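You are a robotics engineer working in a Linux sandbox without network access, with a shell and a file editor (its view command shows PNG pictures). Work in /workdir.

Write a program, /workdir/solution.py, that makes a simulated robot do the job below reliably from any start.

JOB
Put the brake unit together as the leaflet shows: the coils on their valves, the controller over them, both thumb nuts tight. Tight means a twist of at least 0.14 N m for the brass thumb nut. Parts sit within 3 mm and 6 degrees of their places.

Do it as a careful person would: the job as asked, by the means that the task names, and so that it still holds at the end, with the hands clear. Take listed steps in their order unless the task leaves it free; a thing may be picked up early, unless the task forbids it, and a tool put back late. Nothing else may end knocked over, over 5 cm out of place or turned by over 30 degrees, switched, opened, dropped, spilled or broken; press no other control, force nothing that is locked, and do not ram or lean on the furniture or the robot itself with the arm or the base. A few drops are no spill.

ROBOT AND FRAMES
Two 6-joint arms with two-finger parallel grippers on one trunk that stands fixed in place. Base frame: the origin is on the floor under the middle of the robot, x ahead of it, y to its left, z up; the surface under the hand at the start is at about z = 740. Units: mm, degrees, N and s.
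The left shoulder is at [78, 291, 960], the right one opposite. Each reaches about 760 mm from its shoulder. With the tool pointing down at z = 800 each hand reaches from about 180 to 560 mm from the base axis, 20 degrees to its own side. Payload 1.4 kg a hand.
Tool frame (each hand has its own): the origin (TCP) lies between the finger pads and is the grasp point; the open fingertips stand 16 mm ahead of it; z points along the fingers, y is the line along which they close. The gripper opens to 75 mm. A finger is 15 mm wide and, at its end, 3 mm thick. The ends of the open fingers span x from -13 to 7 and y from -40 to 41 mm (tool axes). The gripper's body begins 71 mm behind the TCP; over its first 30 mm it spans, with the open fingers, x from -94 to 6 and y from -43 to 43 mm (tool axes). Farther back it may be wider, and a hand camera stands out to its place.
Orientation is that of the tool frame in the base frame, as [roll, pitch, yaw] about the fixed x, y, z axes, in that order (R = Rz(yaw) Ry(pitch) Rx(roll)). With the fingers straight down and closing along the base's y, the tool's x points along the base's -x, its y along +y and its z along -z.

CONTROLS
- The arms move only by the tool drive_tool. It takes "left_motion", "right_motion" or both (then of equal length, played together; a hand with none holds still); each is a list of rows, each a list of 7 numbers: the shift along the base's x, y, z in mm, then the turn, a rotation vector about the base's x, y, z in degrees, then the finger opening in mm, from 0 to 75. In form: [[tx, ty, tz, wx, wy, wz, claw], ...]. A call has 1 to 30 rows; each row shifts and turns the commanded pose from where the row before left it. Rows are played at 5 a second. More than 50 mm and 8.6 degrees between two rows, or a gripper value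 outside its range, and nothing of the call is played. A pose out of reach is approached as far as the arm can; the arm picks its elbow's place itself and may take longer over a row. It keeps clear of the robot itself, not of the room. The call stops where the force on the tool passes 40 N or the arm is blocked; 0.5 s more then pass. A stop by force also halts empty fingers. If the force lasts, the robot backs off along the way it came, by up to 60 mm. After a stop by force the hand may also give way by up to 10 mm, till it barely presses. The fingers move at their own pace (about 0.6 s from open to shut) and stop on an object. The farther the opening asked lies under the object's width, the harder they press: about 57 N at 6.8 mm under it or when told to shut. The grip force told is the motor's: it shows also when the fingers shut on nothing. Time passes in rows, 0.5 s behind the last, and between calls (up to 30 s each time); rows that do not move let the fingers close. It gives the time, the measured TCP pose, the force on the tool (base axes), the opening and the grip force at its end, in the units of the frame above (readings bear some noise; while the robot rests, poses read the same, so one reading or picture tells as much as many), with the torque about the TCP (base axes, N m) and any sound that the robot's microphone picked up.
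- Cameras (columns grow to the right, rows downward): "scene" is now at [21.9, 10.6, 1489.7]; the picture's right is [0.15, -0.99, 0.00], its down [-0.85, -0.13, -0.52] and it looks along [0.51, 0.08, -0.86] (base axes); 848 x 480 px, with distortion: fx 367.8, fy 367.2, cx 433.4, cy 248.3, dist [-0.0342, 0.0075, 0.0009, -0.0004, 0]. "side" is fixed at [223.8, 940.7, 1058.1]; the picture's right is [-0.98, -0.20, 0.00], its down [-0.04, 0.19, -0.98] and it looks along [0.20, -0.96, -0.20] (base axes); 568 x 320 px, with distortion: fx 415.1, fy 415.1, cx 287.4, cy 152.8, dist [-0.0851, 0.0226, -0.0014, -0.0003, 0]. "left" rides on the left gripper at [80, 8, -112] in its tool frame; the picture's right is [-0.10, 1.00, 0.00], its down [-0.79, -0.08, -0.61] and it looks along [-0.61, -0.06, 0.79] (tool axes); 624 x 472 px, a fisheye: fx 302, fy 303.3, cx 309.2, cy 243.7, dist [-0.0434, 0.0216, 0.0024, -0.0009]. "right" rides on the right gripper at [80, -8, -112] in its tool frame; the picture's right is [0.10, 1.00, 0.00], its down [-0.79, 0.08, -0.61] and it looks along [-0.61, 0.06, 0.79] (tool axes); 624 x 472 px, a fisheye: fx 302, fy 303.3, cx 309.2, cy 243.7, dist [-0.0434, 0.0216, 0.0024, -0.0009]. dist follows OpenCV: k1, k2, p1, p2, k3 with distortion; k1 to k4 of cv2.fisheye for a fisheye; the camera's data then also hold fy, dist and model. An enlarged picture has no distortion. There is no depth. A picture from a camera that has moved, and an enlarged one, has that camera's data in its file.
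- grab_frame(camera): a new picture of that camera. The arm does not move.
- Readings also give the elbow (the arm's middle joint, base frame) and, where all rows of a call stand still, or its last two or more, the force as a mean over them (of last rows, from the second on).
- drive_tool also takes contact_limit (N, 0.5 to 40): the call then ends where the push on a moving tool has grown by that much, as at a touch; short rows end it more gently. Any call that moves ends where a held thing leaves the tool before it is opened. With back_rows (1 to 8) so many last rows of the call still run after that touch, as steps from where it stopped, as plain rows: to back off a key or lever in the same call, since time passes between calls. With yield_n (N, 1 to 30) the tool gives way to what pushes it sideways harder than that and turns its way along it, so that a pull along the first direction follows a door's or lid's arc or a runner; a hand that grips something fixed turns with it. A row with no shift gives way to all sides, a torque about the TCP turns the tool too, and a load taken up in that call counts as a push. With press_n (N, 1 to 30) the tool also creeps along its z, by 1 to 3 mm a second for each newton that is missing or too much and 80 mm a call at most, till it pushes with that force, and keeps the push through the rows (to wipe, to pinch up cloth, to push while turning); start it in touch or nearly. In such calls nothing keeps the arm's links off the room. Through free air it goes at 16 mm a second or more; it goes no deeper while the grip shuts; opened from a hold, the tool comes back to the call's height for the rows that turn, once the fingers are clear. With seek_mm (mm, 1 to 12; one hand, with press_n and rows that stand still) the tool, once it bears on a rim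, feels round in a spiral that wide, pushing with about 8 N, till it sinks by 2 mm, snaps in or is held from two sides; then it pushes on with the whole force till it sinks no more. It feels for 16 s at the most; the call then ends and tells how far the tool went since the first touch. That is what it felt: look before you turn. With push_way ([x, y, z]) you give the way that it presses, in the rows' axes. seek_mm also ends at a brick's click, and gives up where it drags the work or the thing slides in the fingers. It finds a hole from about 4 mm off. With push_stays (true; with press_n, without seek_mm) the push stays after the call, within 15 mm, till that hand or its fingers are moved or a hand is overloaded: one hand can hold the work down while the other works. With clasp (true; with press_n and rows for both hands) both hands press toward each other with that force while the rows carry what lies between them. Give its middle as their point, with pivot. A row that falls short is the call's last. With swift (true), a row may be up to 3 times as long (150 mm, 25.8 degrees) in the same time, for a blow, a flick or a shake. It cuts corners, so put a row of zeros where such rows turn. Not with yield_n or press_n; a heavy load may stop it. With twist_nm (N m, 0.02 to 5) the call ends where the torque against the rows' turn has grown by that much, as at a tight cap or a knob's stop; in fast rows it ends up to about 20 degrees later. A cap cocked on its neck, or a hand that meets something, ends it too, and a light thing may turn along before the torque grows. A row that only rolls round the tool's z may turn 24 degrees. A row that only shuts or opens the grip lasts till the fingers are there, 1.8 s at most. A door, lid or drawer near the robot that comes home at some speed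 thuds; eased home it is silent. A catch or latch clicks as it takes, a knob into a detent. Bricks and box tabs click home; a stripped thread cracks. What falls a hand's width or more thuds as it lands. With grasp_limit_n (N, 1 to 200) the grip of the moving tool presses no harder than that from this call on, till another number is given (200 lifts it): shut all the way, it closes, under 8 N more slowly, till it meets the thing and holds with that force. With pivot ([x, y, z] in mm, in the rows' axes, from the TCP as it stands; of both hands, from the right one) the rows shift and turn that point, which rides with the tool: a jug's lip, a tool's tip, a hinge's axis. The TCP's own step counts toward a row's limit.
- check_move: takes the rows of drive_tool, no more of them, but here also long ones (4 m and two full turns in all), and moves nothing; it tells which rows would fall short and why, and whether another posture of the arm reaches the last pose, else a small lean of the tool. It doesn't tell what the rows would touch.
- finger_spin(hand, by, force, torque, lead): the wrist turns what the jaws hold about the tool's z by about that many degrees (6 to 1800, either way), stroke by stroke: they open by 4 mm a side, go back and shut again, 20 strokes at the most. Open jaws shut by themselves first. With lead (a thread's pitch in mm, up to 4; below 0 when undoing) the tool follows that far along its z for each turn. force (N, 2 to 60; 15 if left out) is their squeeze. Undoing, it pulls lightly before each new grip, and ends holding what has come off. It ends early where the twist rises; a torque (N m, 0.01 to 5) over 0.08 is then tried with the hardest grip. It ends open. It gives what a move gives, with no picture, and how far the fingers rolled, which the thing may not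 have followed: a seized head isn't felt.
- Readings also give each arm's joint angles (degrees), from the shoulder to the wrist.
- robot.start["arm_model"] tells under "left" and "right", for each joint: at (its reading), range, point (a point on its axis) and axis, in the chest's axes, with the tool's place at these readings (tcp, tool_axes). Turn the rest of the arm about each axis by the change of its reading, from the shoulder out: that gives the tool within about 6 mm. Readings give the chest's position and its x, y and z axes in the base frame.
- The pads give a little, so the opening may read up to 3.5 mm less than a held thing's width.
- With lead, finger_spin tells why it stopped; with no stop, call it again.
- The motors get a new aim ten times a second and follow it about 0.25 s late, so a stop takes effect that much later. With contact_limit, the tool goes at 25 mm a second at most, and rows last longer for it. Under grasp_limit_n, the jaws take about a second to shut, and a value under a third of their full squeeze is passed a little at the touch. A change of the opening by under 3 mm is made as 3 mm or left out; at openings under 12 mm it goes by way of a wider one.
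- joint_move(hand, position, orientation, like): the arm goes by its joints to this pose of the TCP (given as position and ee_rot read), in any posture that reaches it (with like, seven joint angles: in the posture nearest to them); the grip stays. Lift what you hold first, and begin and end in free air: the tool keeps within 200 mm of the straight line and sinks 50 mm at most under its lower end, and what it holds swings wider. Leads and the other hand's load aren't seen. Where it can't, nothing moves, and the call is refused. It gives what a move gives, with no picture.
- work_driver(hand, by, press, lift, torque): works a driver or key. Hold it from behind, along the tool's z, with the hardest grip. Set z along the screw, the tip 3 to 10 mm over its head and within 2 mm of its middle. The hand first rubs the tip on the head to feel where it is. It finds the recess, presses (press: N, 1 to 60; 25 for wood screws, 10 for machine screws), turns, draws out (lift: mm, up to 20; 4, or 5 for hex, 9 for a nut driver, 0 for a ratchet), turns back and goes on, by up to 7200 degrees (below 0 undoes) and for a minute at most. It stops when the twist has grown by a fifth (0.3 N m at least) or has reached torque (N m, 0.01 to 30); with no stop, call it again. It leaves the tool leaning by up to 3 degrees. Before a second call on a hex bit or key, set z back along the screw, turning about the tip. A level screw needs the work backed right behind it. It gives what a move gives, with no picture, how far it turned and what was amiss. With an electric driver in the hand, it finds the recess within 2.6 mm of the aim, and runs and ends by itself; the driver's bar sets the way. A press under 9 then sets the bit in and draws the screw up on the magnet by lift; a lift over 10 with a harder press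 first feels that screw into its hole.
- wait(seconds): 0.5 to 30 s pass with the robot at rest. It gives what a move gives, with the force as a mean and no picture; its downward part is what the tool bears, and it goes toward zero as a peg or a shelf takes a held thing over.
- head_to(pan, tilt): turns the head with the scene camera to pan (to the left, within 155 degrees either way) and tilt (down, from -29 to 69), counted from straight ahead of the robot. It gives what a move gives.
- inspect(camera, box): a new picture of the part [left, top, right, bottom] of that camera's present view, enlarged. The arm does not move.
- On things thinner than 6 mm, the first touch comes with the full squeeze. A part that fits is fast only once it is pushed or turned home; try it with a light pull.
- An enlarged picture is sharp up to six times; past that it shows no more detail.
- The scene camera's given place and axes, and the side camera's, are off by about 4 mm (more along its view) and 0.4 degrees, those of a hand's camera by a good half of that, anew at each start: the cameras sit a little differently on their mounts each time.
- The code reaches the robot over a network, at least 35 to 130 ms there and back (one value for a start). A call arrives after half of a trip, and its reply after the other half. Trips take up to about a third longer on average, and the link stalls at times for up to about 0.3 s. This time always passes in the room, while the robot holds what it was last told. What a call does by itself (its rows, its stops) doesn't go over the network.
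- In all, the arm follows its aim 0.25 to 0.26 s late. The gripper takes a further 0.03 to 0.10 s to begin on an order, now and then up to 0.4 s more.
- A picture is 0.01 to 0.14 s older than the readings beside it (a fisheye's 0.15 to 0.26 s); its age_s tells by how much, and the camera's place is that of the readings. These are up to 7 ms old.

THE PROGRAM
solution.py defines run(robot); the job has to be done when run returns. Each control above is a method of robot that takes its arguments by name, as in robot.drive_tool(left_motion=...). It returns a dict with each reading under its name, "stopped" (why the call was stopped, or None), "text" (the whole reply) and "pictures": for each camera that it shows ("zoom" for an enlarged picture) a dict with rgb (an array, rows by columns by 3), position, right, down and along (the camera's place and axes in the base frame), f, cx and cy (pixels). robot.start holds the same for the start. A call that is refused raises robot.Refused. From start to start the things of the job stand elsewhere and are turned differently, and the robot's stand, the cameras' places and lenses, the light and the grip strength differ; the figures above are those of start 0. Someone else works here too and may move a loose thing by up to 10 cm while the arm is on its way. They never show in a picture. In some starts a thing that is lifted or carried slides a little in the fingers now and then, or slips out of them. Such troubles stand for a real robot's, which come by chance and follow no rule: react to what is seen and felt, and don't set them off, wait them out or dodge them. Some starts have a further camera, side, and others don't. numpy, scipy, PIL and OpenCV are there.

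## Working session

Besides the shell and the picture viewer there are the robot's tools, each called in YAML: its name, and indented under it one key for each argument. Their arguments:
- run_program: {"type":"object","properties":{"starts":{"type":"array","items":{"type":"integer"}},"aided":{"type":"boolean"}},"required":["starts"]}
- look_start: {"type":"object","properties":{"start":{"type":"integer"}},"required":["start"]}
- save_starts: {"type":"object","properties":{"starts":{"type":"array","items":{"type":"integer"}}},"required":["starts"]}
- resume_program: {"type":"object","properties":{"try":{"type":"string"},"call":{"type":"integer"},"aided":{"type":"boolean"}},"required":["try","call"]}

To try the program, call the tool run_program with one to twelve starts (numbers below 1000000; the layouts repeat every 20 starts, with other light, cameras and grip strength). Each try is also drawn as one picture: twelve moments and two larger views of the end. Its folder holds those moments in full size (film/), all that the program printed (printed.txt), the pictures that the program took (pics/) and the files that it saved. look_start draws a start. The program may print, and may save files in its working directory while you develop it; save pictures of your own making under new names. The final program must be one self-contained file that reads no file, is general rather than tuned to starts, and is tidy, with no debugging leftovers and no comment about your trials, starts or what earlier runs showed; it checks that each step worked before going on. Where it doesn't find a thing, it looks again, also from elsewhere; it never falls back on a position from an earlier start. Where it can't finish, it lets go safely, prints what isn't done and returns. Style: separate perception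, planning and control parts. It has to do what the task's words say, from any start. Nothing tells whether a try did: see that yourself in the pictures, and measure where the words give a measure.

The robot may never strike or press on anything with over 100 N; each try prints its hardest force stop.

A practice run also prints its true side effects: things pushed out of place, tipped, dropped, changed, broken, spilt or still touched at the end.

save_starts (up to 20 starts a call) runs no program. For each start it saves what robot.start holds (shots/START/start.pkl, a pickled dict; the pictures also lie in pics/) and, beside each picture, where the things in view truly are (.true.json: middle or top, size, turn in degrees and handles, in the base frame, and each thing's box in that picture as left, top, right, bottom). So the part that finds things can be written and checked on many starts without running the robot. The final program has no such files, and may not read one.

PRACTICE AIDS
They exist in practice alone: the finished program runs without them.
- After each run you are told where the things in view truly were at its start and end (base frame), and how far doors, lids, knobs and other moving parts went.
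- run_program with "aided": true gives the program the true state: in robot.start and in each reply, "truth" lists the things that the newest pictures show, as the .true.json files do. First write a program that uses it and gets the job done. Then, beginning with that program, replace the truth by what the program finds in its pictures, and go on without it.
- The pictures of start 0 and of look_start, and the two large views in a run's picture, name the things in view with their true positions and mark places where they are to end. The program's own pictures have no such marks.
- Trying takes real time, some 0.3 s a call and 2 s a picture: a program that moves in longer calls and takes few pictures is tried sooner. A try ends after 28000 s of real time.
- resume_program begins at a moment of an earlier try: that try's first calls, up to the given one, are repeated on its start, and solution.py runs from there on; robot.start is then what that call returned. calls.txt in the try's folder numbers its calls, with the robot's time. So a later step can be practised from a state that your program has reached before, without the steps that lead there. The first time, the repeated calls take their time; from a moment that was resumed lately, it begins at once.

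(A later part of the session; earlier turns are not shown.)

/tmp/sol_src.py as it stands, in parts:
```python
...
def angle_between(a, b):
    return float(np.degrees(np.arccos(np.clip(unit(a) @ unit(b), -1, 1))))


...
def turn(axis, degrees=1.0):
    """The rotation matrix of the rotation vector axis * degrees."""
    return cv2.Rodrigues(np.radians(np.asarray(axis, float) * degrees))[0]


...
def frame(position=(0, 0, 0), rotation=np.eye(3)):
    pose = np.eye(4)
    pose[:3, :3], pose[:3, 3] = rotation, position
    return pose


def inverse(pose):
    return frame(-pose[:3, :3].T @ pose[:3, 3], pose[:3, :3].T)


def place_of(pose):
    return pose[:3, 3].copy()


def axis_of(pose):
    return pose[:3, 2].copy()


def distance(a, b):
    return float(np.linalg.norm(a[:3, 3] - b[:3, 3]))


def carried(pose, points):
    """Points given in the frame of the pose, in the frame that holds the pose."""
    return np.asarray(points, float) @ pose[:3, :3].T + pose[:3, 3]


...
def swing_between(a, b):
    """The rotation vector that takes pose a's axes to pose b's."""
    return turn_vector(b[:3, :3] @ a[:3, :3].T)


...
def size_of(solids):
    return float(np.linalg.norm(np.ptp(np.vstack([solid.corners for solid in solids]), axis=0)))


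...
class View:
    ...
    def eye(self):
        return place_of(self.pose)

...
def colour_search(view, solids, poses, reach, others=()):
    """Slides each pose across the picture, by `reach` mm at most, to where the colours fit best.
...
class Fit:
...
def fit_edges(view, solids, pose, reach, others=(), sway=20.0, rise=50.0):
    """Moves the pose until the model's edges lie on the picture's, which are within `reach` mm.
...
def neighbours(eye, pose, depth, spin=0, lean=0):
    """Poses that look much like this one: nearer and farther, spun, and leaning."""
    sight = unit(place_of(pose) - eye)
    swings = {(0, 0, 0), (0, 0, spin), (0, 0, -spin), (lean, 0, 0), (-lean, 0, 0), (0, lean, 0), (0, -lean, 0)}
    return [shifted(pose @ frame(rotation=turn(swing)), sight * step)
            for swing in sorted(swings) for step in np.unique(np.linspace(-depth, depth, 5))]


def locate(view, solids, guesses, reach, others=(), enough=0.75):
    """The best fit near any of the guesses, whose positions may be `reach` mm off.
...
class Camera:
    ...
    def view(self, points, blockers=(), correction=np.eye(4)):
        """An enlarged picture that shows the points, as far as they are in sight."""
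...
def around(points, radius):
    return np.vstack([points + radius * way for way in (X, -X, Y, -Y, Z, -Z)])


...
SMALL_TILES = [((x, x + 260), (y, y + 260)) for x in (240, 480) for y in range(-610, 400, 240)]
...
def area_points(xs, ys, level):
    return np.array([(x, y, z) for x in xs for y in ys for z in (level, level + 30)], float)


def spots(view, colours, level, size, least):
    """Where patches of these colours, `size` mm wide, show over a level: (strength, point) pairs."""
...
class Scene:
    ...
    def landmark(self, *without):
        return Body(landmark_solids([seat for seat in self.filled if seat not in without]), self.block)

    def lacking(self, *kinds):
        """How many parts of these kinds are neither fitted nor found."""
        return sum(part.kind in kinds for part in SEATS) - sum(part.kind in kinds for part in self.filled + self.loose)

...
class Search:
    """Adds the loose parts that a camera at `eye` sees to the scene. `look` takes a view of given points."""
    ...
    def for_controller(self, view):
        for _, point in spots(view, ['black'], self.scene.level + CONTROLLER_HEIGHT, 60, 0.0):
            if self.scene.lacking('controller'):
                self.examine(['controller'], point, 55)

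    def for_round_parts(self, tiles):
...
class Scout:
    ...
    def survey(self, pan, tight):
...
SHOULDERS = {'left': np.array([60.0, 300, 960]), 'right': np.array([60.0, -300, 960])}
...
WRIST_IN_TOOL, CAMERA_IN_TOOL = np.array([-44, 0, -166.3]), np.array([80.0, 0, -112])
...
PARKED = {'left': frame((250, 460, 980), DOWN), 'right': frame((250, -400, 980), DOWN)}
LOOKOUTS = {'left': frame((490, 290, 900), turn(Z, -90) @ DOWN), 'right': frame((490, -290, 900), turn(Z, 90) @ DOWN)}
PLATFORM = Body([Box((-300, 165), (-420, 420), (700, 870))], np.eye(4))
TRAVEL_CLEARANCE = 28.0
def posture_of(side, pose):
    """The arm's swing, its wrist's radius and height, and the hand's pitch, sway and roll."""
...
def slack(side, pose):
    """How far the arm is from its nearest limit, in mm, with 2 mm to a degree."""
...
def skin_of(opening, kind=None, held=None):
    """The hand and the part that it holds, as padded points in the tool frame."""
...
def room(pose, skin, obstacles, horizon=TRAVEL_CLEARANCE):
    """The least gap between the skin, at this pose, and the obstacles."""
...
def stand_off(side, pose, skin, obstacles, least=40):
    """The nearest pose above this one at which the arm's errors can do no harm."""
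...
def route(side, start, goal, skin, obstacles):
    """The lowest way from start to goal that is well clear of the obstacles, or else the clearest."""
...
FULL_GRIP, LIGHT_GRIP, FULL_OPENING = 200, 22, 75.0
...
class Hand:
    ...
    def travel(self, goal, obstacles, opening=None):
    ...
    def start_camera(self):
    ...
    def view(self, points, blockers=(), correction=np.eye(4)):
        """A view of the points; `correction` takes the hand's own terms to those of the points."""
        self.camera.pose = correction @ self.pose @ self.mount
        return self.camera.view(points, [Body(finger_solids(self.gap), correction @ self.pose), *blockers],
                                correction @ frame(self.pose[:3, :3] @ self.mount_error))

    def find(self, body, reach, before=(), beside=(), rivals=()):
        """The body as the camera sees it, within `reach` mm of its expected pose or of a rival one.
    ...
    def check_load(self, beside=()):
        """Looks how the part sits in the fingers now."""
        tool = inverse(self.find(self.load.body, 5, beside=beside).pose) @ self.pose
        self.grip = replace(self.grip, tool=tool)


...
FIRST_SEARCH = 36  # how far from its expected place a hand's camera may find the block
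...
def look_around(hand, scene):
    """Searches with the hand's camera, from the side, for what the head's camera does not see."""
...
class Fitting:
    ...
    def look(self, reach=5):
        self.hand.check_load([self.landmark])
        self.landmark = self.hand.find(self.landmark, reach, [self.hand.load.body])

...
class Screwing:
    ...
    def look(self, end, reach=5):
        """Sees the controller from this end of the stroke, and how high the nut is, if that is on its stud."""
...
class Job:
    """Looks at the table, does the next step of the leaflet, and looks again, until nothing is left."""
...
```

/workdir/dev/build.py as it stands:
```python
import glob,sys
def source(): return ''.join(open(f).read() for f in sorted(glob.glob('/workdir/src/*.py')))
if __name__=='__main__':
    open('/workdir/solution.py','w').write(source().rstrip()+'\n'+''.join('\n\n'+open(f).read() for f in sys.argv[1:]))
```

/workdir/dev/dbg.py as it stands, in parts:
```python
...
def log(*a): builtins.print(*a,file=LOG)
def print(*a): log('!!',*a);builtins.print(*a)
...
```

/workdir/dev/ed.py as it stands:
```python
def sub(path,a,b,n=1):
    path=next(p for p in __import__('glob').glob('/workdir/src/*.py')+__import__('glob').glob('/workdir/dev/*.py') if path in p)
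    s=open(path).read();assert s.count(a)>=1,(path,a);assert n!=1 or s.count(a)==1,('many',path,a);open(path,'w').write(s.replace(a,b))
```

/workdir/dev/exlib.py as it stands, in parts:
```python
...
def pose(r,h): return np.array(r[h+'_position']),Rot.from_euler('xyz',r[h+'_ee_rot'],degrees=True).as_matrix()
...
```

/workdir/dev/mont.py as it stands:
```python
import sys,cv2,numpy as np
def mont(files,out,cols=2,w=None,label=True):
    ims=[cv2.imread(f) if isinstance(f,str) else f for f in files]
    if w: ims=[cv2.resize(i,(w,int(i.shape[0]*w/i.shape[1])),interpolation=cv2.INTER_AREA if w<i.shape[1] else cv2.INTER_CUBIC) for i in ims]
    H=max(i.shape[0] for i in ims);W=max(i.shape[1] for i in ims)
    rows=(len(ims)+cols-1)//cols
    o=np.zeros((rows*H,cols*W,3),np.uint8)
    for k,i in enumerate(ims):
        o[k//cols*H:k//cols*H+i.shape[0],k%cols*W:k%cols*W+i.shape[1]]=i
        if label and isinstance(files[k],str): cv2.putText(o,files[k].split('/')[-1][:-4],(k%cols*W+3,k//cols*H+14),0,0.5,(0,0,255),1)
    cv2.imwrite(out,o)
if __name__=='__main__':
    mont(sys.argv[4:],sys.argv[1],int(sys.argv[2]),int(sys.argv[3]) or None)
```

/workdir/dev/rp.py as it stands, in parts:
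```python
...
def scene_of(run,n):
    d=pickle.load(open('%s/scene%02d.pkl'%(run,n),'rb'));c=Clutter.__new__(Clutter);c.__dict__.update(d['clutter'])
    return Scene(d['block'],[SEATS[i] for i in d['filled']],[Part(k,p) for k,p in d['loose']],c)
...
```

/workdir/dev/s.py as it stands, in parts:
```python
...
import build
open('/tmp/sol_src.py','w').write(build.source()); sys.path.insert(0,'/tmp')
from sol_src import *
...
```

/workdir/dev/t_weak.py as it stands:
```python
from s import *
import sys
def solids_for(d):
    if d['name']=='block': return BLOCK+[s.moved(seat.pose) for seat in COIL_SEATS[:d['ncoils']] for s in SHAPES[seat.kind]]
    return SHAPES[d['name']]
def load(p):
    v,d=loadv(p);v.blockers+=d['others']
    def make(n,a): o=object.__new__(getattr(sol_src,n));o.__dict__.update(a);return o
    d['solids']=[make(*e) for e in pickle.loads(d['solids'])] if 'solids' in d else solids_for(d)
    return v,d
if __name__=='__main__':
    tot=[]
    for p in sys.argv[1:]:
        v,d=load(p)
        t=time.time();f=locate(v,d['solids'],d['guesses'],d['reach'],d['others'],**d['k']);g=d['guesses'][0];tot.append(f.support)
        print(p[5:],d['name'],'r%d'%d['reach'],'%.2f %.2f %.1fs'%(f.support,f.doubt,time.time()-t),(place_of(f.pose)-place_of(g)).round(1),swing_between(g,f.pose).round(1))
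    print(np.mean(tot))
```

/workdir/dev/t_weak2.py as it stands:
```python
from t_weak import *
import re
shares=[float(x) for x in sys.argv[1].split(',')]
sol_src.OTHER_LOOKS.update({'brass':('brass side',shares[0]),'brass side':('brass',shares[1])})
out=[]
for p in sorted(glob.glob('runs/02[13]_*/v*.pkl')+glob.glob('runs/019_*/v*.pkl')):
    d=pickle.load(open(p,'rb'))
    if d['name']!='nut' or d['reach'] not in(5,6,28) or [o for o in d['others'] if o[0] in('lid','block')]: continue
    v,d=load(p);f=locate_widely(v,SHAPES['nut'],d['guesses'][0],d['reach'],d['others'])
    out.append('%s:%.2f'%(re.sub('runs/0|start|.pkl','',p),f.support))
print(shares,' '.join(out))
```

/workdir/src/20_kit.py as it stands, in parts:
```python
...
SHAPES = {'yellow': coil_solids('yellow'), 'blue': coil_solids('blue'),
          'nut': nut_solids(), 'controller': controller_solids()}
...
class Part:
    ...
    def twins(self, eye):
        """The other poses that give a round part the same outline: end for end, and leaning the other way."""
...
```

View /workdir/view/a.png

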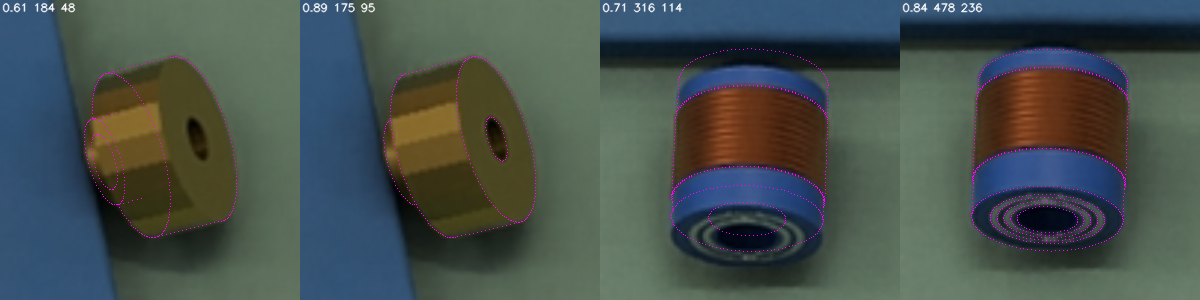

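View /workdir/view/b.png

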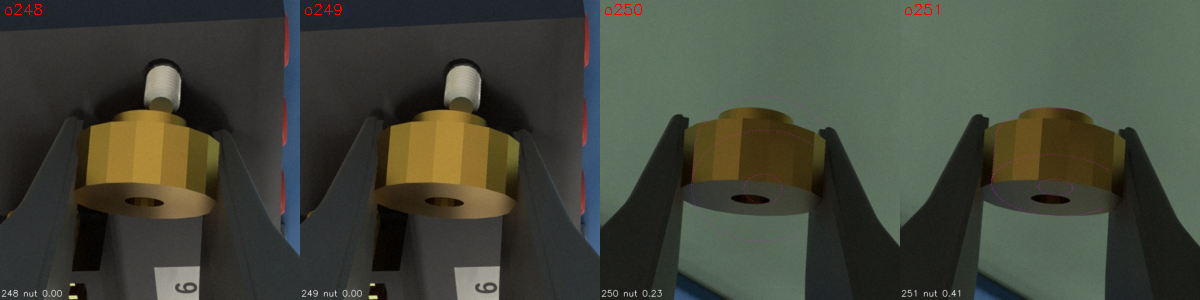

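```bash
cd /workdir/dev; cat > /tmp/e5.py <<'EOF'
from ed import sub
sub('30_vision', '''    """Like `locate`, but a poor fit leads to a wider search."""
    fit = locate(view, solids, [guess], reach, others)
    if fit.support >= 0.7:
        return fit
    guesses = neighbours(view.eye, guess, 0, lean=15 if size_of(solids) < 100 else 0)
    return max(fit, locate(view, solids, guesses, reach + 10, others), key=attrgetter('support'))
''', '''    """Like `locate`, but a poor fit leads to a wider search."""
    fit = locate(view, solids, [guess], reach, others)
    for lean in (15, 32) if size_of(solids) < 100 else (0,):
        if fit.support < 0.7:
            wider = locate(view, solids, neighbours(view.eye, guess, 0, lean=lean), reach + 10, others)
            fit = max(fit, wider, key=attrgetter('support'))
    return fit
''')
sub('80_skills', 'twins(HEAD)', 'twins(HEAD_CAMERA)')
sub('50_arm', '''LOOKOUTS = {'left': frame((490, 290, 900), turn(Z, -90) @ DOWN), 'right': frame((490, -290, 900), turn(Z, 90) @ DOWN)}
''', '')
sub('50_arm', '''DOWN = np.diag''', '''IN_CLEAR_SIGHT = np.array([15.0, 0, 190])  # a point that the hand's camera sees well clear of the fingers
HEAD_CAMERA = np.array([20.0, 0, 1490])
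DOWN = np.diag''')
sub('60_moves', '''@dataclass
class Transfer:''', '''def lookouts(side, scene):
    """Poses from which this hand's camera sees its side of the table, each as unlike the head's view as can be."""
    outward, obstacles = np.sign(SHOULDERS[side][1]), scene.obstacles()
    for x, y in (carried(scene.block, (70, 50 * outward, 0))[:2], (320, 130 * outward), (520, 330 * outward)):
        target = np.array([x, y, scene.level])
        rotations = [turn(Z, yaw) @ turn(Y, -tilt) @ DOWN for yaw in range(-90, 91, 15) for tilt in (0, 10, 20, 30)]
        poses = [frame(target - rotation @ IN_CLEAR_SIGHT, rotation) for rotation in rotations]
        poses.sort(key=lambda pose: -angle_between(carried(pose, CAMERA_IN_TOOL) - target, HEAD_CAMERA - target))
        free = (pose for pose in poses
                if slack(side, pose) > 25 and room(pose, skin_of(FULL_OPENING), obstacles) >= TRAVEL_CLEARANCE)
        yield from islice(free, 1)


@dataclass
class Transfer:''')
sub('10_geom', 'from itertools import product', 'from itertools import islice, product')
sub('10_geom', 'attrgetter, itemgetter', 'attrgetter')
sub('70_hand', 'FULL_GRIP, LIGHT_GRIP, FULL_OPENING = 200, 22, 75.0', 'FULL_GRIP, LIGHT_GRIP = 200, 22')
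sub('20_kit', 'FINGER_TIP = 16.0', 'FINGER_TIP, FULL_OPENING = 16.0, 75.0')
sub('80_skills', '''def look_around(hand, scene):
    """Searches with the hand's camera, from the side, for what the head's camera does not see."""
    hand.travel(LOOKOUTS[hand.side], scene.obstacles(), FULL_OPENING)
    correction = scene.block @ inverse(hand.find(scene.landmark(), 2 * FIRST_SEARCH).pose)
    camera = correction @ hand.pose @ hand.mount
    search = Search(scene, place_of(camera), partial(hand.view, correction=correction))
    tiles = [tile for tile in SMALL_TILES if angle_between(
        area_points(*tile, scene.level).mean(axis=0) - place_of(camera), axis_of(camera)) < 45]
    search.for_controller(search.look(around(place_of(scene.block), 300)))
    search.for_round_parts(tiles)
''', '''def look_around(hand, lookout, scene):
    """Searches with the hand's camera for what the head's camera does not see."""
    hand.travel(lookout, scene.obstacles(), FULL_OPENING)
    target, correction = carried(lookout, IN_CLEAR_SIGHT), np.eye(4)
    if np.linalg.norm(target - place_of(scene.block)) < 130:
        correction = scene.block @ inverse(hand.find(scene.landmark(), FIRST_SEARCH).pose)
    search = Search(scene, place_of(correction @ hand.pose @ hand.mount), partial(hand.view, correction=correction))
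    search.for_controller(search.look(around(target, 300)))
    search.for_round_parts([[(middle - 150, middle + 150) for middle in target[:2]]])
''')
sub('45_survey', '''SMALL_TILES = [((x, x + 260), (y, y + 260)) for x in (240, 480) for y in range(-610, 400, 240)]
''', '')
sub('90_job', '''            for hand in self.hands.values():
                if scene.lacking(*SHAPES):
                    try:
                        look_around(hand, scene)
                    except self.failures as trouble:
                        print(f'Looking again: {trouble}.')
                    hand.travel(PARKED[hand.side], scene.obstacles())
                    yield scene
''', '''            for hand in self.hands.values():
                if scene.lacking(*SHAPES):
                    self.search_with(hand, scene)
                    yield scene

    def search_with(self, hand, scene):
        for lookout in lookouts(hand.side, scene):
            try:
                if scene.lacking(*SHAPES):
                    look_around(hand, lookout, scene)
            except self.failures as trouble:
                print(f'Looking again: {trouble}.')
        hand.travel(PARKED[hand.side], scene.obstacles())
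''')
sub('45_survey', '''                for tilt, ways in ((0, [X]), (18, [X, -X, Y, -Y]), (38, [X, -X, Y, -Y]))]''',
 '''                for tilt, ways in [(0, [X])] + [(tilt, [X, -X, Y, -Y]) for tilt in (18, 38, 60, 85)]]''')
EOF
python3 - < /tmp/e5.py; cd ..; python3 dev/t_weak2.py 0.04,0.1; cat > dev/t_look.py <<'EOF'
from rp import *
for run in sys.argv[1:]:
    sc=scene_of(run,1)
    for side in SHOULDERS:
        for p in lookouts(side,sc):
            t=carried(p,IN_CLEAR_SIGHT);print(run[-2:],side,t.round(),'tcp',place_of(p).round(),'cam',carried(p,CAMERA_IN_TOOL).round(),posture_of(side,p).round(),'%.0f'%angle_between(carried(p,CAMERA_IN_TOOL)-t,HEAD_CAMERA-t), route(side,PARKED[side],p,skin_of(75),sc.obstacles()) is not None)
EOF
python3 dev/t_look.py runs/023_start97 runs/021_start72
```

```text
[0.04, 0.1] 19_62/v173:0.93 23_109/v250:0.39 23_97/v308:0.93 23_97/v310:0.95 23_97/v313:0.92 23_97/v316:0.89
97 left [569.  13. 731.] tcp [528.  84. 903.] cam [466. 192. 960.] [-22. 429. 177. -24. -18. -34.] 38 True
97 left [320. 130. 731.] tcp [320. 212. 903.] cam [320. 337. 960.] [ -9. 237. 183.  -5. -30. -79.] 55 True
97 left [520. 330. 731.] tcp [479. 401. 903.] cam [416. 510. 960.] [ 19. 393. 183.  -6. -29. -78.] 56 True
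97 right [569. -87. 731.] tcp [ 548. -167.  903.] cam [ 515. -288.  960.] [ 11. 446. 181. -14.  27.  61.] 50 True
97 right [ 320. -130.  731.] tcp [ 320. -212.  903.] cam [ 320. -337.  960.] [  9. 237. 183.  -5.  30.  79.] 55 True
97 right [ 520. -330.  731.] tcp [ 479. -401.  903.] cam [ 416. -510.  960.] [-19. 393. 183.  -6.  29.  78.] 56 True
72 left [607. 116. 735.] tcp [566. 187. 907.] cam [503. 296. 964.] [ -9. 444. 183. -20. -23. -47.] 44 True
72 left [320. 130. 735.] tcp [320. 212. 907.] cam [320. 337. 964.] [ -9. 237. 187.  -5. -30. -79.] 55 True
72 left [520. 330. 735.] tcp [479. 401. 907.] cam [416. 510. 964.] [ 19. 393. 187.  -6. -29. -78.] 56 True
72 right [607.  16. 735.] tcp [549. -42. 907.] cam [ 461. -131.  964.] [ 26. 455. 178. -29.   9.  16.] 28 True
72 right [ 320. -130.  735.] tcp [ 320. -212.  907.] cam [ 320. -337.  964.] [  9. 237. 187.  -5.  30.  79.] 55 True
72 right [ 520. -330.  735.] tcp [ 479. -401.  907.] cam [ 416. -510.  964.] [-19. 393. 187.  -6.  29.  78.] 56 True
```

```bash
cd /workdir; grep -n -B7 'does not reach that far' runs/023_start95/log.txt | cut -c1-190; grep -n -B12 'not on its stud' runs/023_start98/log.txt | cut -c1-190; grep -h '^!!' runs/023_*/log.txt runs/021_*/log.txt runs/019_*/log.txt | sed -E 's/(left|right) //' | sort | uniq -c | sort -rn
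```

```text
983-    l correct<reach c1020 t1283 [475.1 136.2 848.7] lag [-0.7  0.4 -2.3] [ 0.6 -0.1  0.3] F [-0.8 -0.3  1. ] M [ 1.  1. -1.] gap 20.5 17.6 
984-    l correct<reach c1021 t1284 [474.4 136.6 847.9] lag [-1.   0.5 -2.5] [ 0.6 -0.  -0. ] F [0.  0.  1.1] M [3. 1. 2.] gap 20.5 17.6 
985-  #241 blue r5 sup 0.30 col -0.6 doubt 1.11 d [  5.    8.2 -17.1] rot [4.9 0.  0.3] 7.6s
986-  #242 blue r15 sup 0.60 col 2.1 doubt 9.33 d [ -4.9   6.3 -24. ] rot [ 16.  -17.2  -4.6] 10.3s
987-     held at [-3.3  7.3 36.8] axis [ 10.7  27.1 -49.3]
988-  #243 block r5 sup 0.76 col 1.2 doubt 0.13 d [ 0.1 -0.  -0.1] rot [-0.1 -0.  -0. ] 1.6s
989-     OFFSET 9.1 7.3 [5.9 7.  5.5] [ 11.8 -31.4  -6.7]
990:!! Trying again: the left arm does not reach that far.
1405-    l lower<start_nut c1381 t1715 [466.5  13.  848. ] lag [-1.5 -0.2 -2.2] [-0.4 -0.3 -0.4] F [ 3.3 -1.8  4.1] M [13.  3. -5.] gap 23.6 20.4 
1406-    l swing<start_nut c1382 t1718 [471.8  16.8 848.6] lag [-1.7 -0.5 -1.7] [-0.3 -0.2  0.4] F [-5.2  1.6  0.6] M [11.  9.  5.] gap 23.6 20.9 
1407-    l release<start_nut c1383 t1720 [471.6  16.4 848.9] lag [-1.9 -0.9 -1.4] [-0.3 -0.2  0.5] F [-0.4  0.2  0.6] M [0. 0. 1.] gap 43.3 0.1 
1408-    l withdraw<start_nut c1384 t1721 [471.5  16.8 868.1] lag [-2.  -0.5 -4.2] [-0.2 -0.1  0. ] F [ 0.  -0.7 -1.9] M [-2. -1.  0.] gap 43.3 0.0 
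1409-    l withdraw<start_nut c1385 t1722 [469.4  18.8 880.1] lag [-2.1  0.2 -4.2] [-0.2 -0.1  0. ] F [ 3.3 -2.   0.2] M [-2.  1.  2.] gap 43.3 0.0 
1410-    l travel<step c1386 t1726 [249.5 458.8 976.8] lag [-0.5 -1.2 -3.2] [-0.3 -0.3 -0.4] F [1.1 2.  0.6] M [ 0. -1. -2.] gap 43.3 0.1 
1411-== SURVEY 26 c1389 4s (real 1830) filled [0, 1, 2, 3, 4, 5, 6, 7, 8] lacking [0, 0, 0, 0] block [492.6  55.3 787.3]
1412-== PLAN 1s cost 6.2 nut left tilt 24 w 25 [467.3   3.4 826.3] 0 angle 80
1413-    l travel<arrive c1390 t1732 [466.2   9.  888.3] lag [-2.1  0.1 -0.3] [-0.  -0.1  0.2] F [-4.4  2.9 -0.7] M [ 2. -6.  2.] gap 43.3 0.0 
1414-  #334 lid r36 sup 0.56 col 2.1 doubt 0.34 d [ 5.2  7.2 -6. ] rot [ 0.3 -5.  -0.1] 7.7s
1415-  #335 lid r46 sup 0.58 col 2.0 doubt 0.33 d [ 3.4  2.5 -4.2] rot [-1.1 -1.4 -0.5] 8.6s
1416-  #336 nut r5 sup 0.93 col 2.0 doubt 0.20 d [-0.5  4.2  9.6] rot [ 1.5  3.3 -0.1] 0.7s
1417:!! Trying again: the nut is not on its stud.
    111 !! Trying again: the hand does not see what it came for.
     18 !! The brake unit is assembled, and both nuts are tight.
      9 !! Looking again: the hand does not see what it came for.
      8 !! While setting down: the hand does not see what it came for.
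      7 !! Trying again: the blue coil could not be lined up with its place.
      6 !! Trying again: the thumb nut does not lie as it seemed to.
      3 !! Trying again: the blue coil slipped out of the fingers.
      2 !! Trying again: the yellow coil slipped out of the fingers.
      2 !! Trying again: the controller slipped out of the fingers.
      2 !! Not done: thumb nut.
      2 !! Giving up: no way was found to fit the thumb nut.
      1 !! Trying again: the yellow coil has been moved.
      1 !! Trying again: the thumb nut slipped out of the fingers.
      1 !! Trying again: the nut is not on its stud.
      1 !! Trying again: the blue coil has been moved.
      1 !! Trying again: the arm does not reach that far.
```

```bash
cd /workdir; python3 dev/mont.py view/a.png 2 520 runs/023_start98/o33{4,5}.jpg; grep -HE "#[0-9]+ (lid|block|controller) " runs/02[13]_*/log.txt runs/019_*/log.txt | awk '$6<0.7 && $6>0 && $4!="r20"{print substr($1,6,12),$2,$3,$4,$6,$10}' | tr '\n' ';'
```

```text
021_start63/ #80 block r5 0.69 0.16;021_start63/ #81 block r15 0.69 0.16;021_start63/ #83 block r5 0.68 0.16;021_start63/ #84 block r15 0.68 0.16;021_start63/ #86 block r5 0.69 0.16;021_start63/ #87 block r15 0.69 0.16;021_start63/ #94 controller r28 0.50 0.31;023_start109 #246 lid r14 0.56 0.36;023_start109 #247 lid r24 0.61 0.41;023_start109 #301 lid r72 0.35 1.16;023_start109 #302 lid r82 0.37 1.34;023_start109 #303 lid r72 0.28 1.30;023_start109 #304 lid r82 0.28 1.42;023_start109 #305 lid r72 0.19 2.23;023_start109 #306 lid r82 0.16 1.61;023_start109 #307 lid r72 0.27 1.31;023_start109 #308 lid r82 0.31 1.34;023_start109 #309 lid r72 0.35 1.27;023_start109 #310 lid r82 0.16 1.74;023_start109 #311 lid r72 0.31 1.17;023_start109 #312 lid r82 0.31 1.17;023_start93/ #217 lid r72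 0.17 4.11;023_start93/ #218 lid r82 0.14 8.25;023_start93/ #220 lid r72 0.12 4.18;023_start93/ #221 lid r82 0.14 3.08;023_start93/ #223 lid r72 0.10 7.98;023_start93/ #224 lid r82 0.11 7.42;023_start96/ #274 lid r36 0.60 0.25;023_start96/ #275 lid r46 0.42 0.60;023_start98/ #334 lid r36 0.56 0.34;023_start98/ #335 lid r46 0.58 0.33;023_start99/ #54 block r5 0.60 0.30;023_start99/ #55 block r15 0.60 0.30;019_start61/ #71 block r5 0.68 0.15;019_start61/ #72 block r15 0.68 0.15;019_start62/ #169 controller r36 0.49 0.31;019_start62/ #170 controller r46 0.48 0.34;019_start62/ #171 controller r36 0.60 0.28;019_start62/ #172 controller r46 0.49 0.42;019_start62/ #175 controller r5 0.44 0.20;019_start62/ #176 controller r15 0.50 0.19;019_start66/ #24 block r36 0.47 0.30;019_start66/ #25 block r46 0.47 0.27;019_start66/ #134 controller r14 0.51 0.22;019_start66/ #135 controller r24 0.49 0.21;019_start67/ #90 block r5 0.68 0.12;019_start67/ #91 block r15 0.68 0.12;019_start67/ #94 block r5 0.68 0.12;019_start67/ #95 block r15 0.68 0.12;
```

View /workdir/view/a.png

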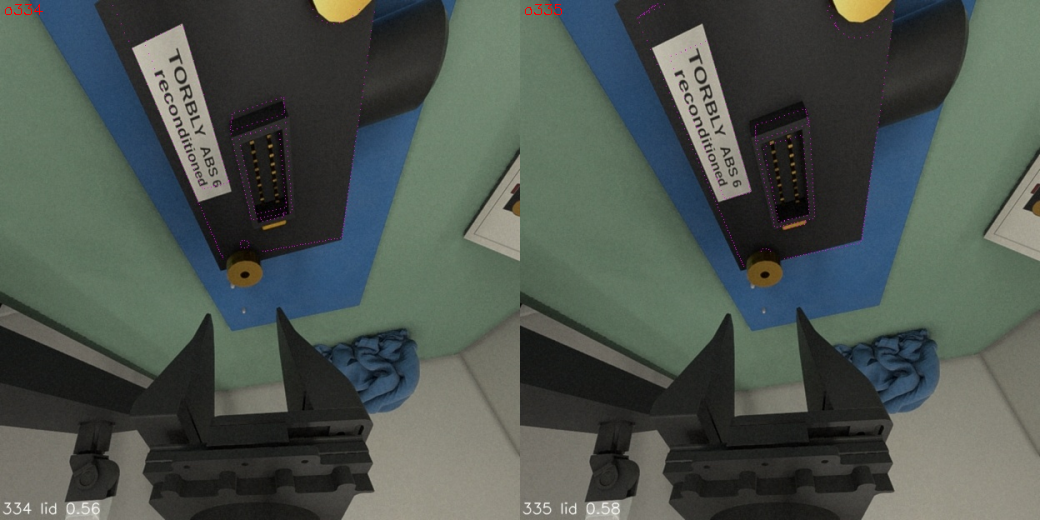

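```bash
cd /workdir; cat > dev/t_weak3.py <<'EOF'
from t_weak import *
import re
L='023_start98/v334 023_start96/v274 023_start109/v246 021_start63/v094 019_start62/v169 019_start62/v171 019_start62/v175 019_start66/v024 019_start66/v134 023_start99/v054'.split()
for p in L[int(sys.argv[1])::2]:
    v,d=load('runs/'+p+'.pkl');S=d['solids'];O=d['others'];g=d['guesses'][0]
    t=time.time();f=locate(v,S,[g],d['reach'],O);t=time.time()-t;out=[]
    for span in (6,10,15):
        a=fit_edges(v,S,f.pose,span,O);a=fit_edges(v,S,a.pose,3.7,O);out.append('%.2f'%a.support)
    b=f;rng=np.random.default_rng(0);hop=[]
    for i in range(12):
        if b.support>0.75: break
        P=b.pose@frame(rng.normal(0,3,3),turn(rng.normal(0,2.5,3)));a=fit_edges(v,S,P,5,O);a=fit_edges(v,S,a.pose,3.7,O) if a.support>0.3 else a;b=max(b,a,key=lambda f:f.support);hop.append('%.2f'%a.support)
    print(p,d['name'],'r%d'%d['reach'],'%.2f %.0fs'%(f.support,t),'spans',out,'hops',' '.join(hop),'| d',(place_of(b.pose)-place_of(g)).round(),swing_between(g,b.pose).round(),flush=True)
EOF
python3 dev/t_weak3.py 0 & python3 dev/t_weak3.py 1; wait
```

```text
023_start96/v274 lid r36 0.60 4s spans ['0.81', '0.81', '0.81'] hops 0.81 | d [ -3. -21.  12.] [-4. -2.  1.]
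021_start63/v094 controller r28 0.50 3s spans ['0.50', '0.50', '0.86'] hops 0.50 0.41 0.44 0.50 0.50 0.39 0.36 0.35 0.52 0.47 0.48 0.35 | d [  9. -19. -13.] [ 2.  1. -1.]
019_start62/v171 controller r36 0.79 2s spans ['0.79', '0.79', '0.79'] hops  | d [-7. -4.  4.] [-1. -0.  4.]
019_start66/v024 block r36 0.82 2s spans ['0.81', '0.81', '0.81'] hops  | d [ 5. -1. -2.] [-1.  1. -0.]
023_start99/v054 block r5 0.60 7s spans ['0.60', '0.60', '0.60'] hops 0.60 0.60 0.28 0.60 0.60 0.60 0.60 0.30 0.26 0.60 0.60 0.28 | d [-10.   3.  -6.] [-1.  0.  0.]Traceback (most recent call last):
  File "/workdir/dev/t_weak3.py", line 1, in <module>
    from t_weak import *
  File "/workdir/dev/t_weak.py", line 1, in <module>
    from s import *
  File "/workdir/dev/s.py", line 7, in <module>
    np.set_printoptions(precision=2,suppress=True,linewidth=200)
    ^^
NameError: name 'np' is not defined
```

```bash
cd /workdir; sed -i "s#open('/tmp/sol_src.py','w').write(build.source()); sys.path.insert(0,'/tmp')#import os,tempfile;_d=tempfile.mkdtemp();open(_d+'/sol_src.py','w').write(build.source()); sys.path.insert(0,_d)#" dev/s.py; python3 dev/t_weak3.py 0
```

```text
023_start98/v334 lid r36 0.51 5s spans ['0.50', '0.85', '0.85'] hops 0.56 0.42 0.46 0.57 0.48 0.85 | d [-0.  9.  3.] [ 0.  2. -0.]
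023_start109/v246 lid r14 0.56 3s spans ['0.56', '0.56', '0.56'] hops 0.56 0.56 0.45 0.56 0.56 0.56 0.80 | d [-5.  2. -3.] [-0.  1.  0.]
019_start62/v169 controller r36 0.60 3s spans ['0.78', '0.78', '0.78'] hops 0.78 | d [-7. -4.  5.] [-1. -0.  4.]
019_start62/v175 controller r5 0.77 0s spans ['0.77', '0.77', '0.77'] hops  | d [ 1.  1. 13.] [-0. -7.  0.]
019_start66/v134 controller r14 0.85 1s spans ['0.85', '0.85', '0.85'] hops  | d [1. 0. 2.] [ 0. -1.  0.]
```

```bash
cd /workdir/dev; cat > /tmp/e6.py <<'EOF'
from ed import sub
sub('30_vision', '''    size = size_of(solids)
    if size > 100 and reach > 6:
        guesses = [pose for guess in guesses for pose in neighbours(view.eye, guess, reach, spin=4)]
    best = Fit(guesses[0])
    for _ in range(3):
        for _, pose in colour_search(view, solids, guesses, reach, others)[:4]:
            fit = fit_edges(view, solids, pose, 1 + size / 60, others)
            if 0.2 < fit.support < enough:
                fit = fit_edges(view, solids, fit.pose, 1 + size / 60, others)
            best = max(best, fit, key=attrgetter('support'))
            if best.support > enough:
                return best
        steps = (10, 4, 4) if size > 100 else (0, 0, 8)
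        guesses, reach = neighbours(view.eye, best.pose, *steps), 10
    return best
''', '''    size = size_of(solids)
    near = 1 + size / 60

    def bettered(best, pose, span=near):
        if best.support > enough:
            return best
        fit = fit_edges(view, solids, pose, span, others)
        if fit.support > 0.2 and (fit.support < enough or span > near):
            fit = fit_edges(view, solids, fit.pose, near, others)
        return max(best, fit, key=attrgetter('support'))

    if size > 100 and reach > 6:
        guesses = [pose for guess in guesses for pose in neighbours(view.eye, guess, reach, spin=4)]
    best = Fit(guesses[0])
    for span in (2 * near, 3 * near, 4 * near):
        for _, pose in colour_search(view, solids, guesses, reach, others)[:4]:
            best = bettered(best, pose)
        best = bettered(best, best.pose, span)
        for way in (X, -X, Y, -Y):
            best = bettered(best, best.pose @ frame(way * span / 2))
        if best.support > enough:
            break
        steps = (10, 4, 4) if size > 100 else (0, 0, 8)
        guesses, reach = neighbours(view.eye, best.pose, *steps), 10
    return best
''')
sub('30_vision', 'the surroundings of the best one are searched again in finer steps.', 'the surroundings of the best one are searched again.')
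EOF
python3 - < /tmp/e6.py; cd ..; python3 dev/t_weak3.py 0 | cut -c1-90 & python3 dev/t_weak3.py 1 | cut -c1-90; wait; python3 dev/t_weak2.py 0.04,0.1
```

```text
023_start98/v334 lid r36 0.85 4s spans ['0.85', '0.85', '0.85'] hops  | d [-0.  9.  3.] [ 
023_start109/v246 lid r14 0.80 1s spans ['0.56', '0.56', '0.56'] hops  | d [-5.  2. -3.] [
019_start62/v169 controller r36 0.78 3s spans ['0.78', '0.78', '0.78'] hops  | d [-7. -4. 
019_start62/v175 controller r5 0.77 0s spans ['0.77', '0.77', '0.77'] hops  | d [ 1.  1. 1
019_start66/v134 controller r14 0.85 1s spans ['0.85', '0.85', '0.85'] hops  | d [1. 0. 2.
023_start96/v274 lid r36 0.50 7s spans ['0.47', '0.47', '0.47'] hops 0.47 0.46 0.36 0.48 0
021_start63/v094 controller r28 0.86 5s spans ['0.86', '0.86', '0.86'] hops  | d [ 3. -2. 
019_start62/v171 controller r36 0.79 1s spans ['0.79', '0.79', '0.79'] hops  | d [-7. -4. 
019_start66/v024 block r36 0.82 2s spans ['0.81', '0.81', '0.81'] hops  | d [ 5. -1. -2.] 
023_start99/v054 block r5 0.60 15s spans ['0.60', '0.60', '0.60'] hops 0.60 0.60 0.28 0.60
[0.04, 0.1] 19_62/v173:0.93 23_109/v250:0.97 23_97/v308:0.93 23_97/v310:0.95 23_97/v313:0.92 23_97/v316:0.89
```

```bash
cd /workdir/dev; cat > /tmp/e7.py <<'EOF'
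from ed import sub
sub('80_skills', '''    hand.travel(stand_off(hand.side, tool, hand.skin, obstacles), obstacles)
    hand.check_load()
''', '''    hand.travel(stand_off(hand.side, tool, hand.skin, obstacles), obstacles)
    with suppress(Trouble):  # a part that can't be made out is set down all the same
        hand.check_load()
''')
sub('10_geom', 'from dataclasses', 'from contextlib import suppress\nfrom dataclasses')
sub('45_survey', '''        for _, plugs in spots(view, ['red'], level - 17, 30, -0.9)[:None if block is None else 1]:
''', '''        for _, plugs in spots(view, ['red'], level - 17, 30, -0.9)[:8 if block is None else 1]:
''')
EOF
python3 - < /tmp/e7.py; cd ..
cat > dev/ex20.py <<'EOF'
def carry_out(s):
    for hand in s.hands.values():
        hand.travel(PARKED[hand.side], [PLATFORM]);hand.start_camera()
    scene=s.scout.survey(0,[]);known=list(scene.loose)
    for hand in s.hands.values():
        for lookout in lookouts(hand.side,scene):
            sc=replace(scene,loose=[p for p in known if p.kind=='controller' and hand.side=='left']);t=time.time()
            try: look_around(hand,lookout,sc)
            except Trouble as e: print(e)
            log('LOOK',hand.side,carried(lookout,IN_CLEAR_SIGHT),'%.0fs'%(time.time()-t))
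            for p in sc.loose:
                q=min((q for q in known if q.kind==p.kind),key=lambda q:distance(p.pose,q.pose))
                log('LOOK    ',p.kind,place_of(q.pose),place_of(p.pose)-place_of(q.pose),'%.0f'%angle_between(axis_of(p.pose),axis_of(q.pose)))
        hand.travel(PARKED[hand.side], scene.obstacles())
Job.carry_out=carry_out
EOF
python3 dev/build.py dev/dbg.py dev/ex20.py
```

```text
(no output)
```

run_program:
  starts: [117,105]
  aided: true

```text
start 117: the program ran to its end; ended at 370 s after 196 calls; force stops 0; side effects: none; picture: runs/024_start117/film.png
truly, at the start (base frame, mm): yellow valve coil middle [658.0, -81.0, 751.0], turned -105.0 degrees; yellow valve coil middle [382.0, 113.0, 751.0], turned -88.0 degrees; yellow valve coil middle [380.0, 15.0, 751.0], turned 117.0 degrees; blue valve coil middle [548.0, 266.0, 751.0], turned -129.0 degrees; blue valve coil middle [659.0, 128.0, 751.0], turned -12.0 degrees; blue valve coil middle [417.0, 290.0, 751.0], turned 85.0 degrees; brake controller middle [521.0, -195.0, 772.0], turned 76.0 degrees; brass thumb nut middle [441.0, -328.0, 751.0], turned 7.0 degrees; brass thumb nut middle [336.0, -254.0, 747.0], turned 146.0 degrees; brake valve block middle [522.0, -40.0, 791.0], turned -90.0 degrees; short blue kit board middle [505.0, -40.0, 748.0], turned -90.0 degrees; return label middle [500.0, 710.0, 815.0], turned -90.0 degrees; label feeder middle [526.0, 710.0, 777.0], turned -90.0 degrees
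truly, at the end (base frame, mm): yellow valve coil middle [658.0, -81.0, 751.0], turned -105.0 degrees; yellow valve coil middle [382.0, 113.0, 751.0], turned -88.0 degrees; yellow valve coil middle [380.0, 15.0, 751.0], turned 117.0 degrees; blue valve coil middle [548.0, 266.0, 751.0], turned -129.0 degrees; blue valve coil middle [659.0, 128.0, 751.0], turned -12.0 degrees; blue valve coil middle [417.0, 290.0, 751.0], turned 85.0 degrees; brake controller middle [521.0, -195.0, 772.0], turned 76.0 degrees; brass thumb nut middle [441.0, -328.0, 751.0], turned 7.0 degrees; brass thumb nut middle [336.0, -254.0, 747.0], turned 146.0 degrees; return label middle [500.0, 710.0, 815.0], turned -90.0 degrees; label feeder middle [526.0, 710.0, 777.0], turned -90.0 degrees
Not done: yellow coil, yellow coil, yellow coil, blue coil, blue coil, blue coil, controller, thumb nut, thumb nut.

start 105: the program ran to its end; ended at 245 s after 157 calls; force stops 0; side effects: none; picture: runs/024_start105/film.png
truly, at the start (base frame, mm): yellow valve coil middle [533.0, 124.0, 759.0], turned -161.0 degrees; yellow valve coil middle [383.0, 143.0, 751.0], turned 6.0 degrees; yellow valve coil middle [486.0, 347.0, 751.0], turned 14.0 degrees; blue valve coil middle [430.0, 201.0, 759.0], turned 125.0 degrees; blue valve coil middle [660.0, 146.0, 751.0], turned 126.0 degrees; blue valve coil middle [412.0, 77.0, 759.0], turned -88.0 degrees; brake controller middle [599.0, -136.0, 772.0], turned -172.0 degrees; brass thumb nut middle [480.0, -171.0, 755.0], turned -167.0 degrees; brass thumb nut middle [311.0, -227.0, 747.0], turned -85.0 degrees; brake valve block middle [522.0, 10.0, 791.0], turned -90.0 degrees; short blue kit board middle [505.0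, 10.0, 748.0], turned -90.0 degrees
truly, at the end (base frame, mm): yellow valve coil middle [533.0, 124.0, 759.0], turned -161.0 degrees; yellow valve coil middle [383.0, 143.0, 751.0], turned 6.0 degrees; yellow valve coil middle [486.0, 347.0, 751.0], turned 14.0 degrees; blue valve coil middle [430.0, 201.0, 759.0], turned 125.0 degrees; blue valve coil middle [660.0, 146.0, 751.0], turned 126.0 degrees; blue valve coil middle [412.0, 77.0, 759.0], turned -88.0 degrees; brake controller middle [599.0, -136.0, 772.0], turned -172.0 degrees; brass thumb nut middle [480.0, -171.0, 755.0], turned -167.0 degrees; brass thumb nut middle [311.0, -227.0, 747.0], turned -85.0 degrees; return label middle [500.0, 760.0, 815.0], turned -90.0 degrees
Not done: yellow coil, yellow coil, yellow coil, blue coil, blue coil, blue coil, controller, thumb nut, thumb nut.
```

```bash
cd /workdir; for r in runs/024_*; do grep -E 'LOOK|SURVEY|#|!!' $r/log.txt | cut -c1-200; done
```

```text
  #1 block r20 sup 0.89 col 1.0 doubt 0.52 d [-0.8  9.6 -4.8] rot [-0.1 -0.   0.3] 1.2s
== SURVEY 1 c32 45s (real 53) filled [] lacking [0, 0, 0, 0] block [494.5  11.5 789.2] c[ 600 -134  774]/0 n[ 312 -226  742]/0 n[ 481 -169  749]/0 y[483 347 746]/1 y[382 143 746]/0 y[532 125 753]/1 b[
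  #2 block r36 sup 0.85 col 1.5 doubt 0.32 d [-5.3 -3.8  9.1] rot [-2.5  2.7 -0.5] 0.6s
LOOK left [564.2  61.9 735.2] 36s
LOOK     controller [ 600.  -134.1  774.3] [0. 0. 0.] 0
LOOK     blue [429.4 202.2 753.3] [-1.6 -0.9 -0. ] 1
LOOK     blue [658.9 147.8 746.3] [ 0.8 -0.3 -0. ] 1
LOOK     yellow [382.  143.7 746.2] [-0.6 -0.2  0.1] 1
LOOK     yellow [532.4 125.6 753.4] [-0.2 -1.3 -0.1] 1
LOOK     blue [412.1  78.1 753.3] [-1.6 -1.4 -0. ] 1
LOOK     nut [ 312.2 -226.2  742.2] [ 1.3  3.9 -0. ] 1
LOOK left [320.  130.  735.2] 38s
LOOK     controller [ 600.  -134.1  774.3] [0. 0. 0.] 0
LOOK     blue [429.4 202.2 753.3] [-8.3 -5.4  0.6] 4
LOOK     yellow [382.  143.7 746.2] [-6.7 -8.3  0.6] 4
LOOK     yellow [532.4 125.6 753.4] [-11.1  -2.4   0.5] 4
LOOK     blue [412.1  78.1 753.3] [ -5.8 -11.7   0.6] 4
LOOK     nut [ 481.2 -169.8  749.2] [84.2 32.4 36.8] 97
LOOK left [520.  330.  735.2] 45s
LOOK     controller [ 600.  -134.1  774.3] [0. 0. 0.] 0
LOOK     yellow [483.3 347.4 746.3] [  3.3 -16.5   0.4] 3
LOOK     yellow [382.  143.7 746.2] [ -2.5 -43.8   0.6] 4
LOOK     blue [429.4 202.2 753.3] [  1.  -35.3   0.5] 3
LOOK     yellow [532.4 125.6 753.4] [  9.4 -43.3   0.4] 4
LOOK     blue [412.1  78.1 753.3] [ -0.9 -58.7   0.2] 2
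LOOK     blue [658.9 147.8 746.3] [ 13.1 -31.5   0.5] 3
  #3 block r36 sup 0.90 col 1.0 doubt 0.27 d [ 4.4  1.5 -1.3] rot [-1.  -4.3  4.1] 0.6s
LOOK right [564.7 -38.1 735.2] 79s
LOOK     nut [ 481.2 -169.8  749.2] [-0.5  1.2  0. ] 1
LOOK right [ 320.  -130.   735.2] 29s
LOOK     controller [ 600.  -134.1  774.3] [31.7 49.8  5.1] 4
LOOK     nut [ 312.2 -226.2  742.2] [15.2  6.6  0.4] 4
LOOK     nut [ 481.2 -169.8  749.2] [20.5 31.   0.5] 4
LOOK     yellow [382.  143.7 746.2] [-13.3  12.3   0.7] 4
LOOK     blue [412.1  78.1 753.3] [-7.9 22.6  0.7] 4
LOOK     blue [658.9 147.8 746.3] [15.7 80.9  0.9] 6
LOOK     blue [429.4 202.2 753.3] [-17.8  24.    0.8] 4
LOOK     yellow [483.3 347.4 746.3] [-26.3  33.8   0.6] 4
LOOK right [ 520.  -330.   735.2] 44s
LOOK     controller [ 600.  -134.1  774.3] [-21.2 -18.2   5.3] 4
LOOK     nut [ 481.2 -169.8  749.2] [ -9.1 -21.8   0.4] 4
!! Not done: yellow coil, yellow coil, yellow coil, blue coil, blue coil, blue coil, controller, thumb nut, thumb nut.
  #1 block r20 sup 0.87 col 1.2 doubt 0.53 d [ -4.3 -10.7   4.4] rot [ 0.  -0.1 -0.1] 1.2s
== SURVEY 1 c32 46s (real 53) filled [] lacking [0, 0, 0, 0] block [491.6 -39.5 798.6] c[ 517 -194  783]/0 n[ 332 -252  751]/0 n[ 436 -326  755]/46 y[377  15 755]/0 y[379 113 755]/0 y[654 -80 755]/1 b
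  #2 block r36 sup 0.85 col 1.3 doubt 0.31 d [ 6.9 -6.3 -2.9] rot [-1.1 -0.9 -0.2] 0.7s
LOOK left [561.7  10.4 744.6] 58s
LOOK     controller [ 518.  -194.6  783.7] [0. 0. 0.] 0
LOOK     yellow [377.1  15.7 755.7] [-0.2 -0.5 -0. ] 1
LOOK     blue [655.8 128.4 755.7] [ 0.5 -0.5 -0. ] 1
LOOK     nut [ 332.5 -253.   751.6] [-0.1  0.6 -0. ] 0
LOOK     yellow [654.1 -80.8 755.8] [ 0.2 -0.6 -0.2] 1
LOOK     nut [ 436.8 -326.7  755.5] [-0.2  1.1 -0.1] 0
LOOK left [320.  130.  744.6] 37s
LOOK     controller [ 518.  -194.6  783.7] [0. 0. 0.] 0
LOOK     yellow [379.3 113.8 755.6] [3.3 0.8 2.1] 1
LOOK     yellow [377.1  15.7 755.7] [ 3.5 -0.6  0.1] 1
LOOK     yellow [654.1 -80.8 755.8] [ 4.3 -7.   0.1] 1
LOOK     nut [ 332.5 -253.   751.6] [ 3.1 -1.8  0. ] 1
LOOK     nut [ 436.8 -326.7  755.5] [ 2.5 -9.7  2.8] 179
LOOK left [520.  330.  744.6] 30s
LOOK     controller [ 518.  -194.6  783.7] [0. 0. 0.] 0
LOOK     blue [414.2 290.2 755.7] [5.7 6.5 0. ] 0
LOOK     yellow [379.3 113.8 755.6] [ 7.3 26.   7.1] 1
LOOK     yellow [377.1  15.7 755.7] [ 6.9 33.3  7.2] 1
LOOK     blue [545.  265.7 755.7] [2.1 4.6 0. ] 0
LOOK     yellow [654.1 -80.8 755.8] [-2.  11.1  0. ] 1
LOOK     blue [655.8 128.4 755.7] [-0.   5.3  0.1] 0
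LOOK     nut [ 332.5 -253.   751.6] [ 6.  31.7  0.1] 1
  #3 block r36 sup 0.86 col 0.5 doubt 0.30 d [ -0.5  -4.  -10.7] rot [-0.8  0.6  4.1] 0.5s
LOOK right [561.5 -89.6 744.6] 202s
LOOK     yellow [377.1  15.7 755.7] [-0.8  1.3  0. ] 1
LOOK     yellow [654.1 -80.8 755.8] [ 0.7  1.1 -0.2] 1
LOOK     yellow [379.3 113.8 755.6] [-0.7  1.9  0.1] 1
LOOK     blue [655.8 128.4 755.7] [ 0.6  2.6 -0. ] 0
LOOK     blue [414.2 290.2 755.7] [-0.9  3.5 -0.1] 0
LOOK     blue [545.  265.7 755.7] [-0.2  3.7 -0. ] 0
LOOK right [ 320.  -130.   744.6] 63s
LOOK     nut [ 332.5 -253.   751.6] [ 7.9 -1.2  0. ] 1
LOOK right [ 520.  -330.   744.6] 55s
LOOK     nut [ 332.5 -253.   751.6] [ -0.1 -14.8   0.1] 1
LOOK     nut [ 436.8 -326.7  755.5] [ 1.4 -6.2 -0.4] 4
LOOK     yellow [377.1  15.7 755.7] [-19.8 -25.3   0.1] 1
LOOK     yellow [379.3 113.8 755.6] [-26.4 -30.    0.2] 1
LOOK     yellow [654.1 -80.8 755.8] [-27.8  -7.6  -0.1] 2
LOOK     blue [414.2 290.2 755.7] [-40.2 -38.    0.5] 3
LOOK     blue [655.8 128.4 755.7] [-51.7 -48.    8. ] 174
!! Not done: yellow coil, yellow coil, yellow coil, blue coil, blue coil, blue coil, controller, thumb nut, thumb nut.
```

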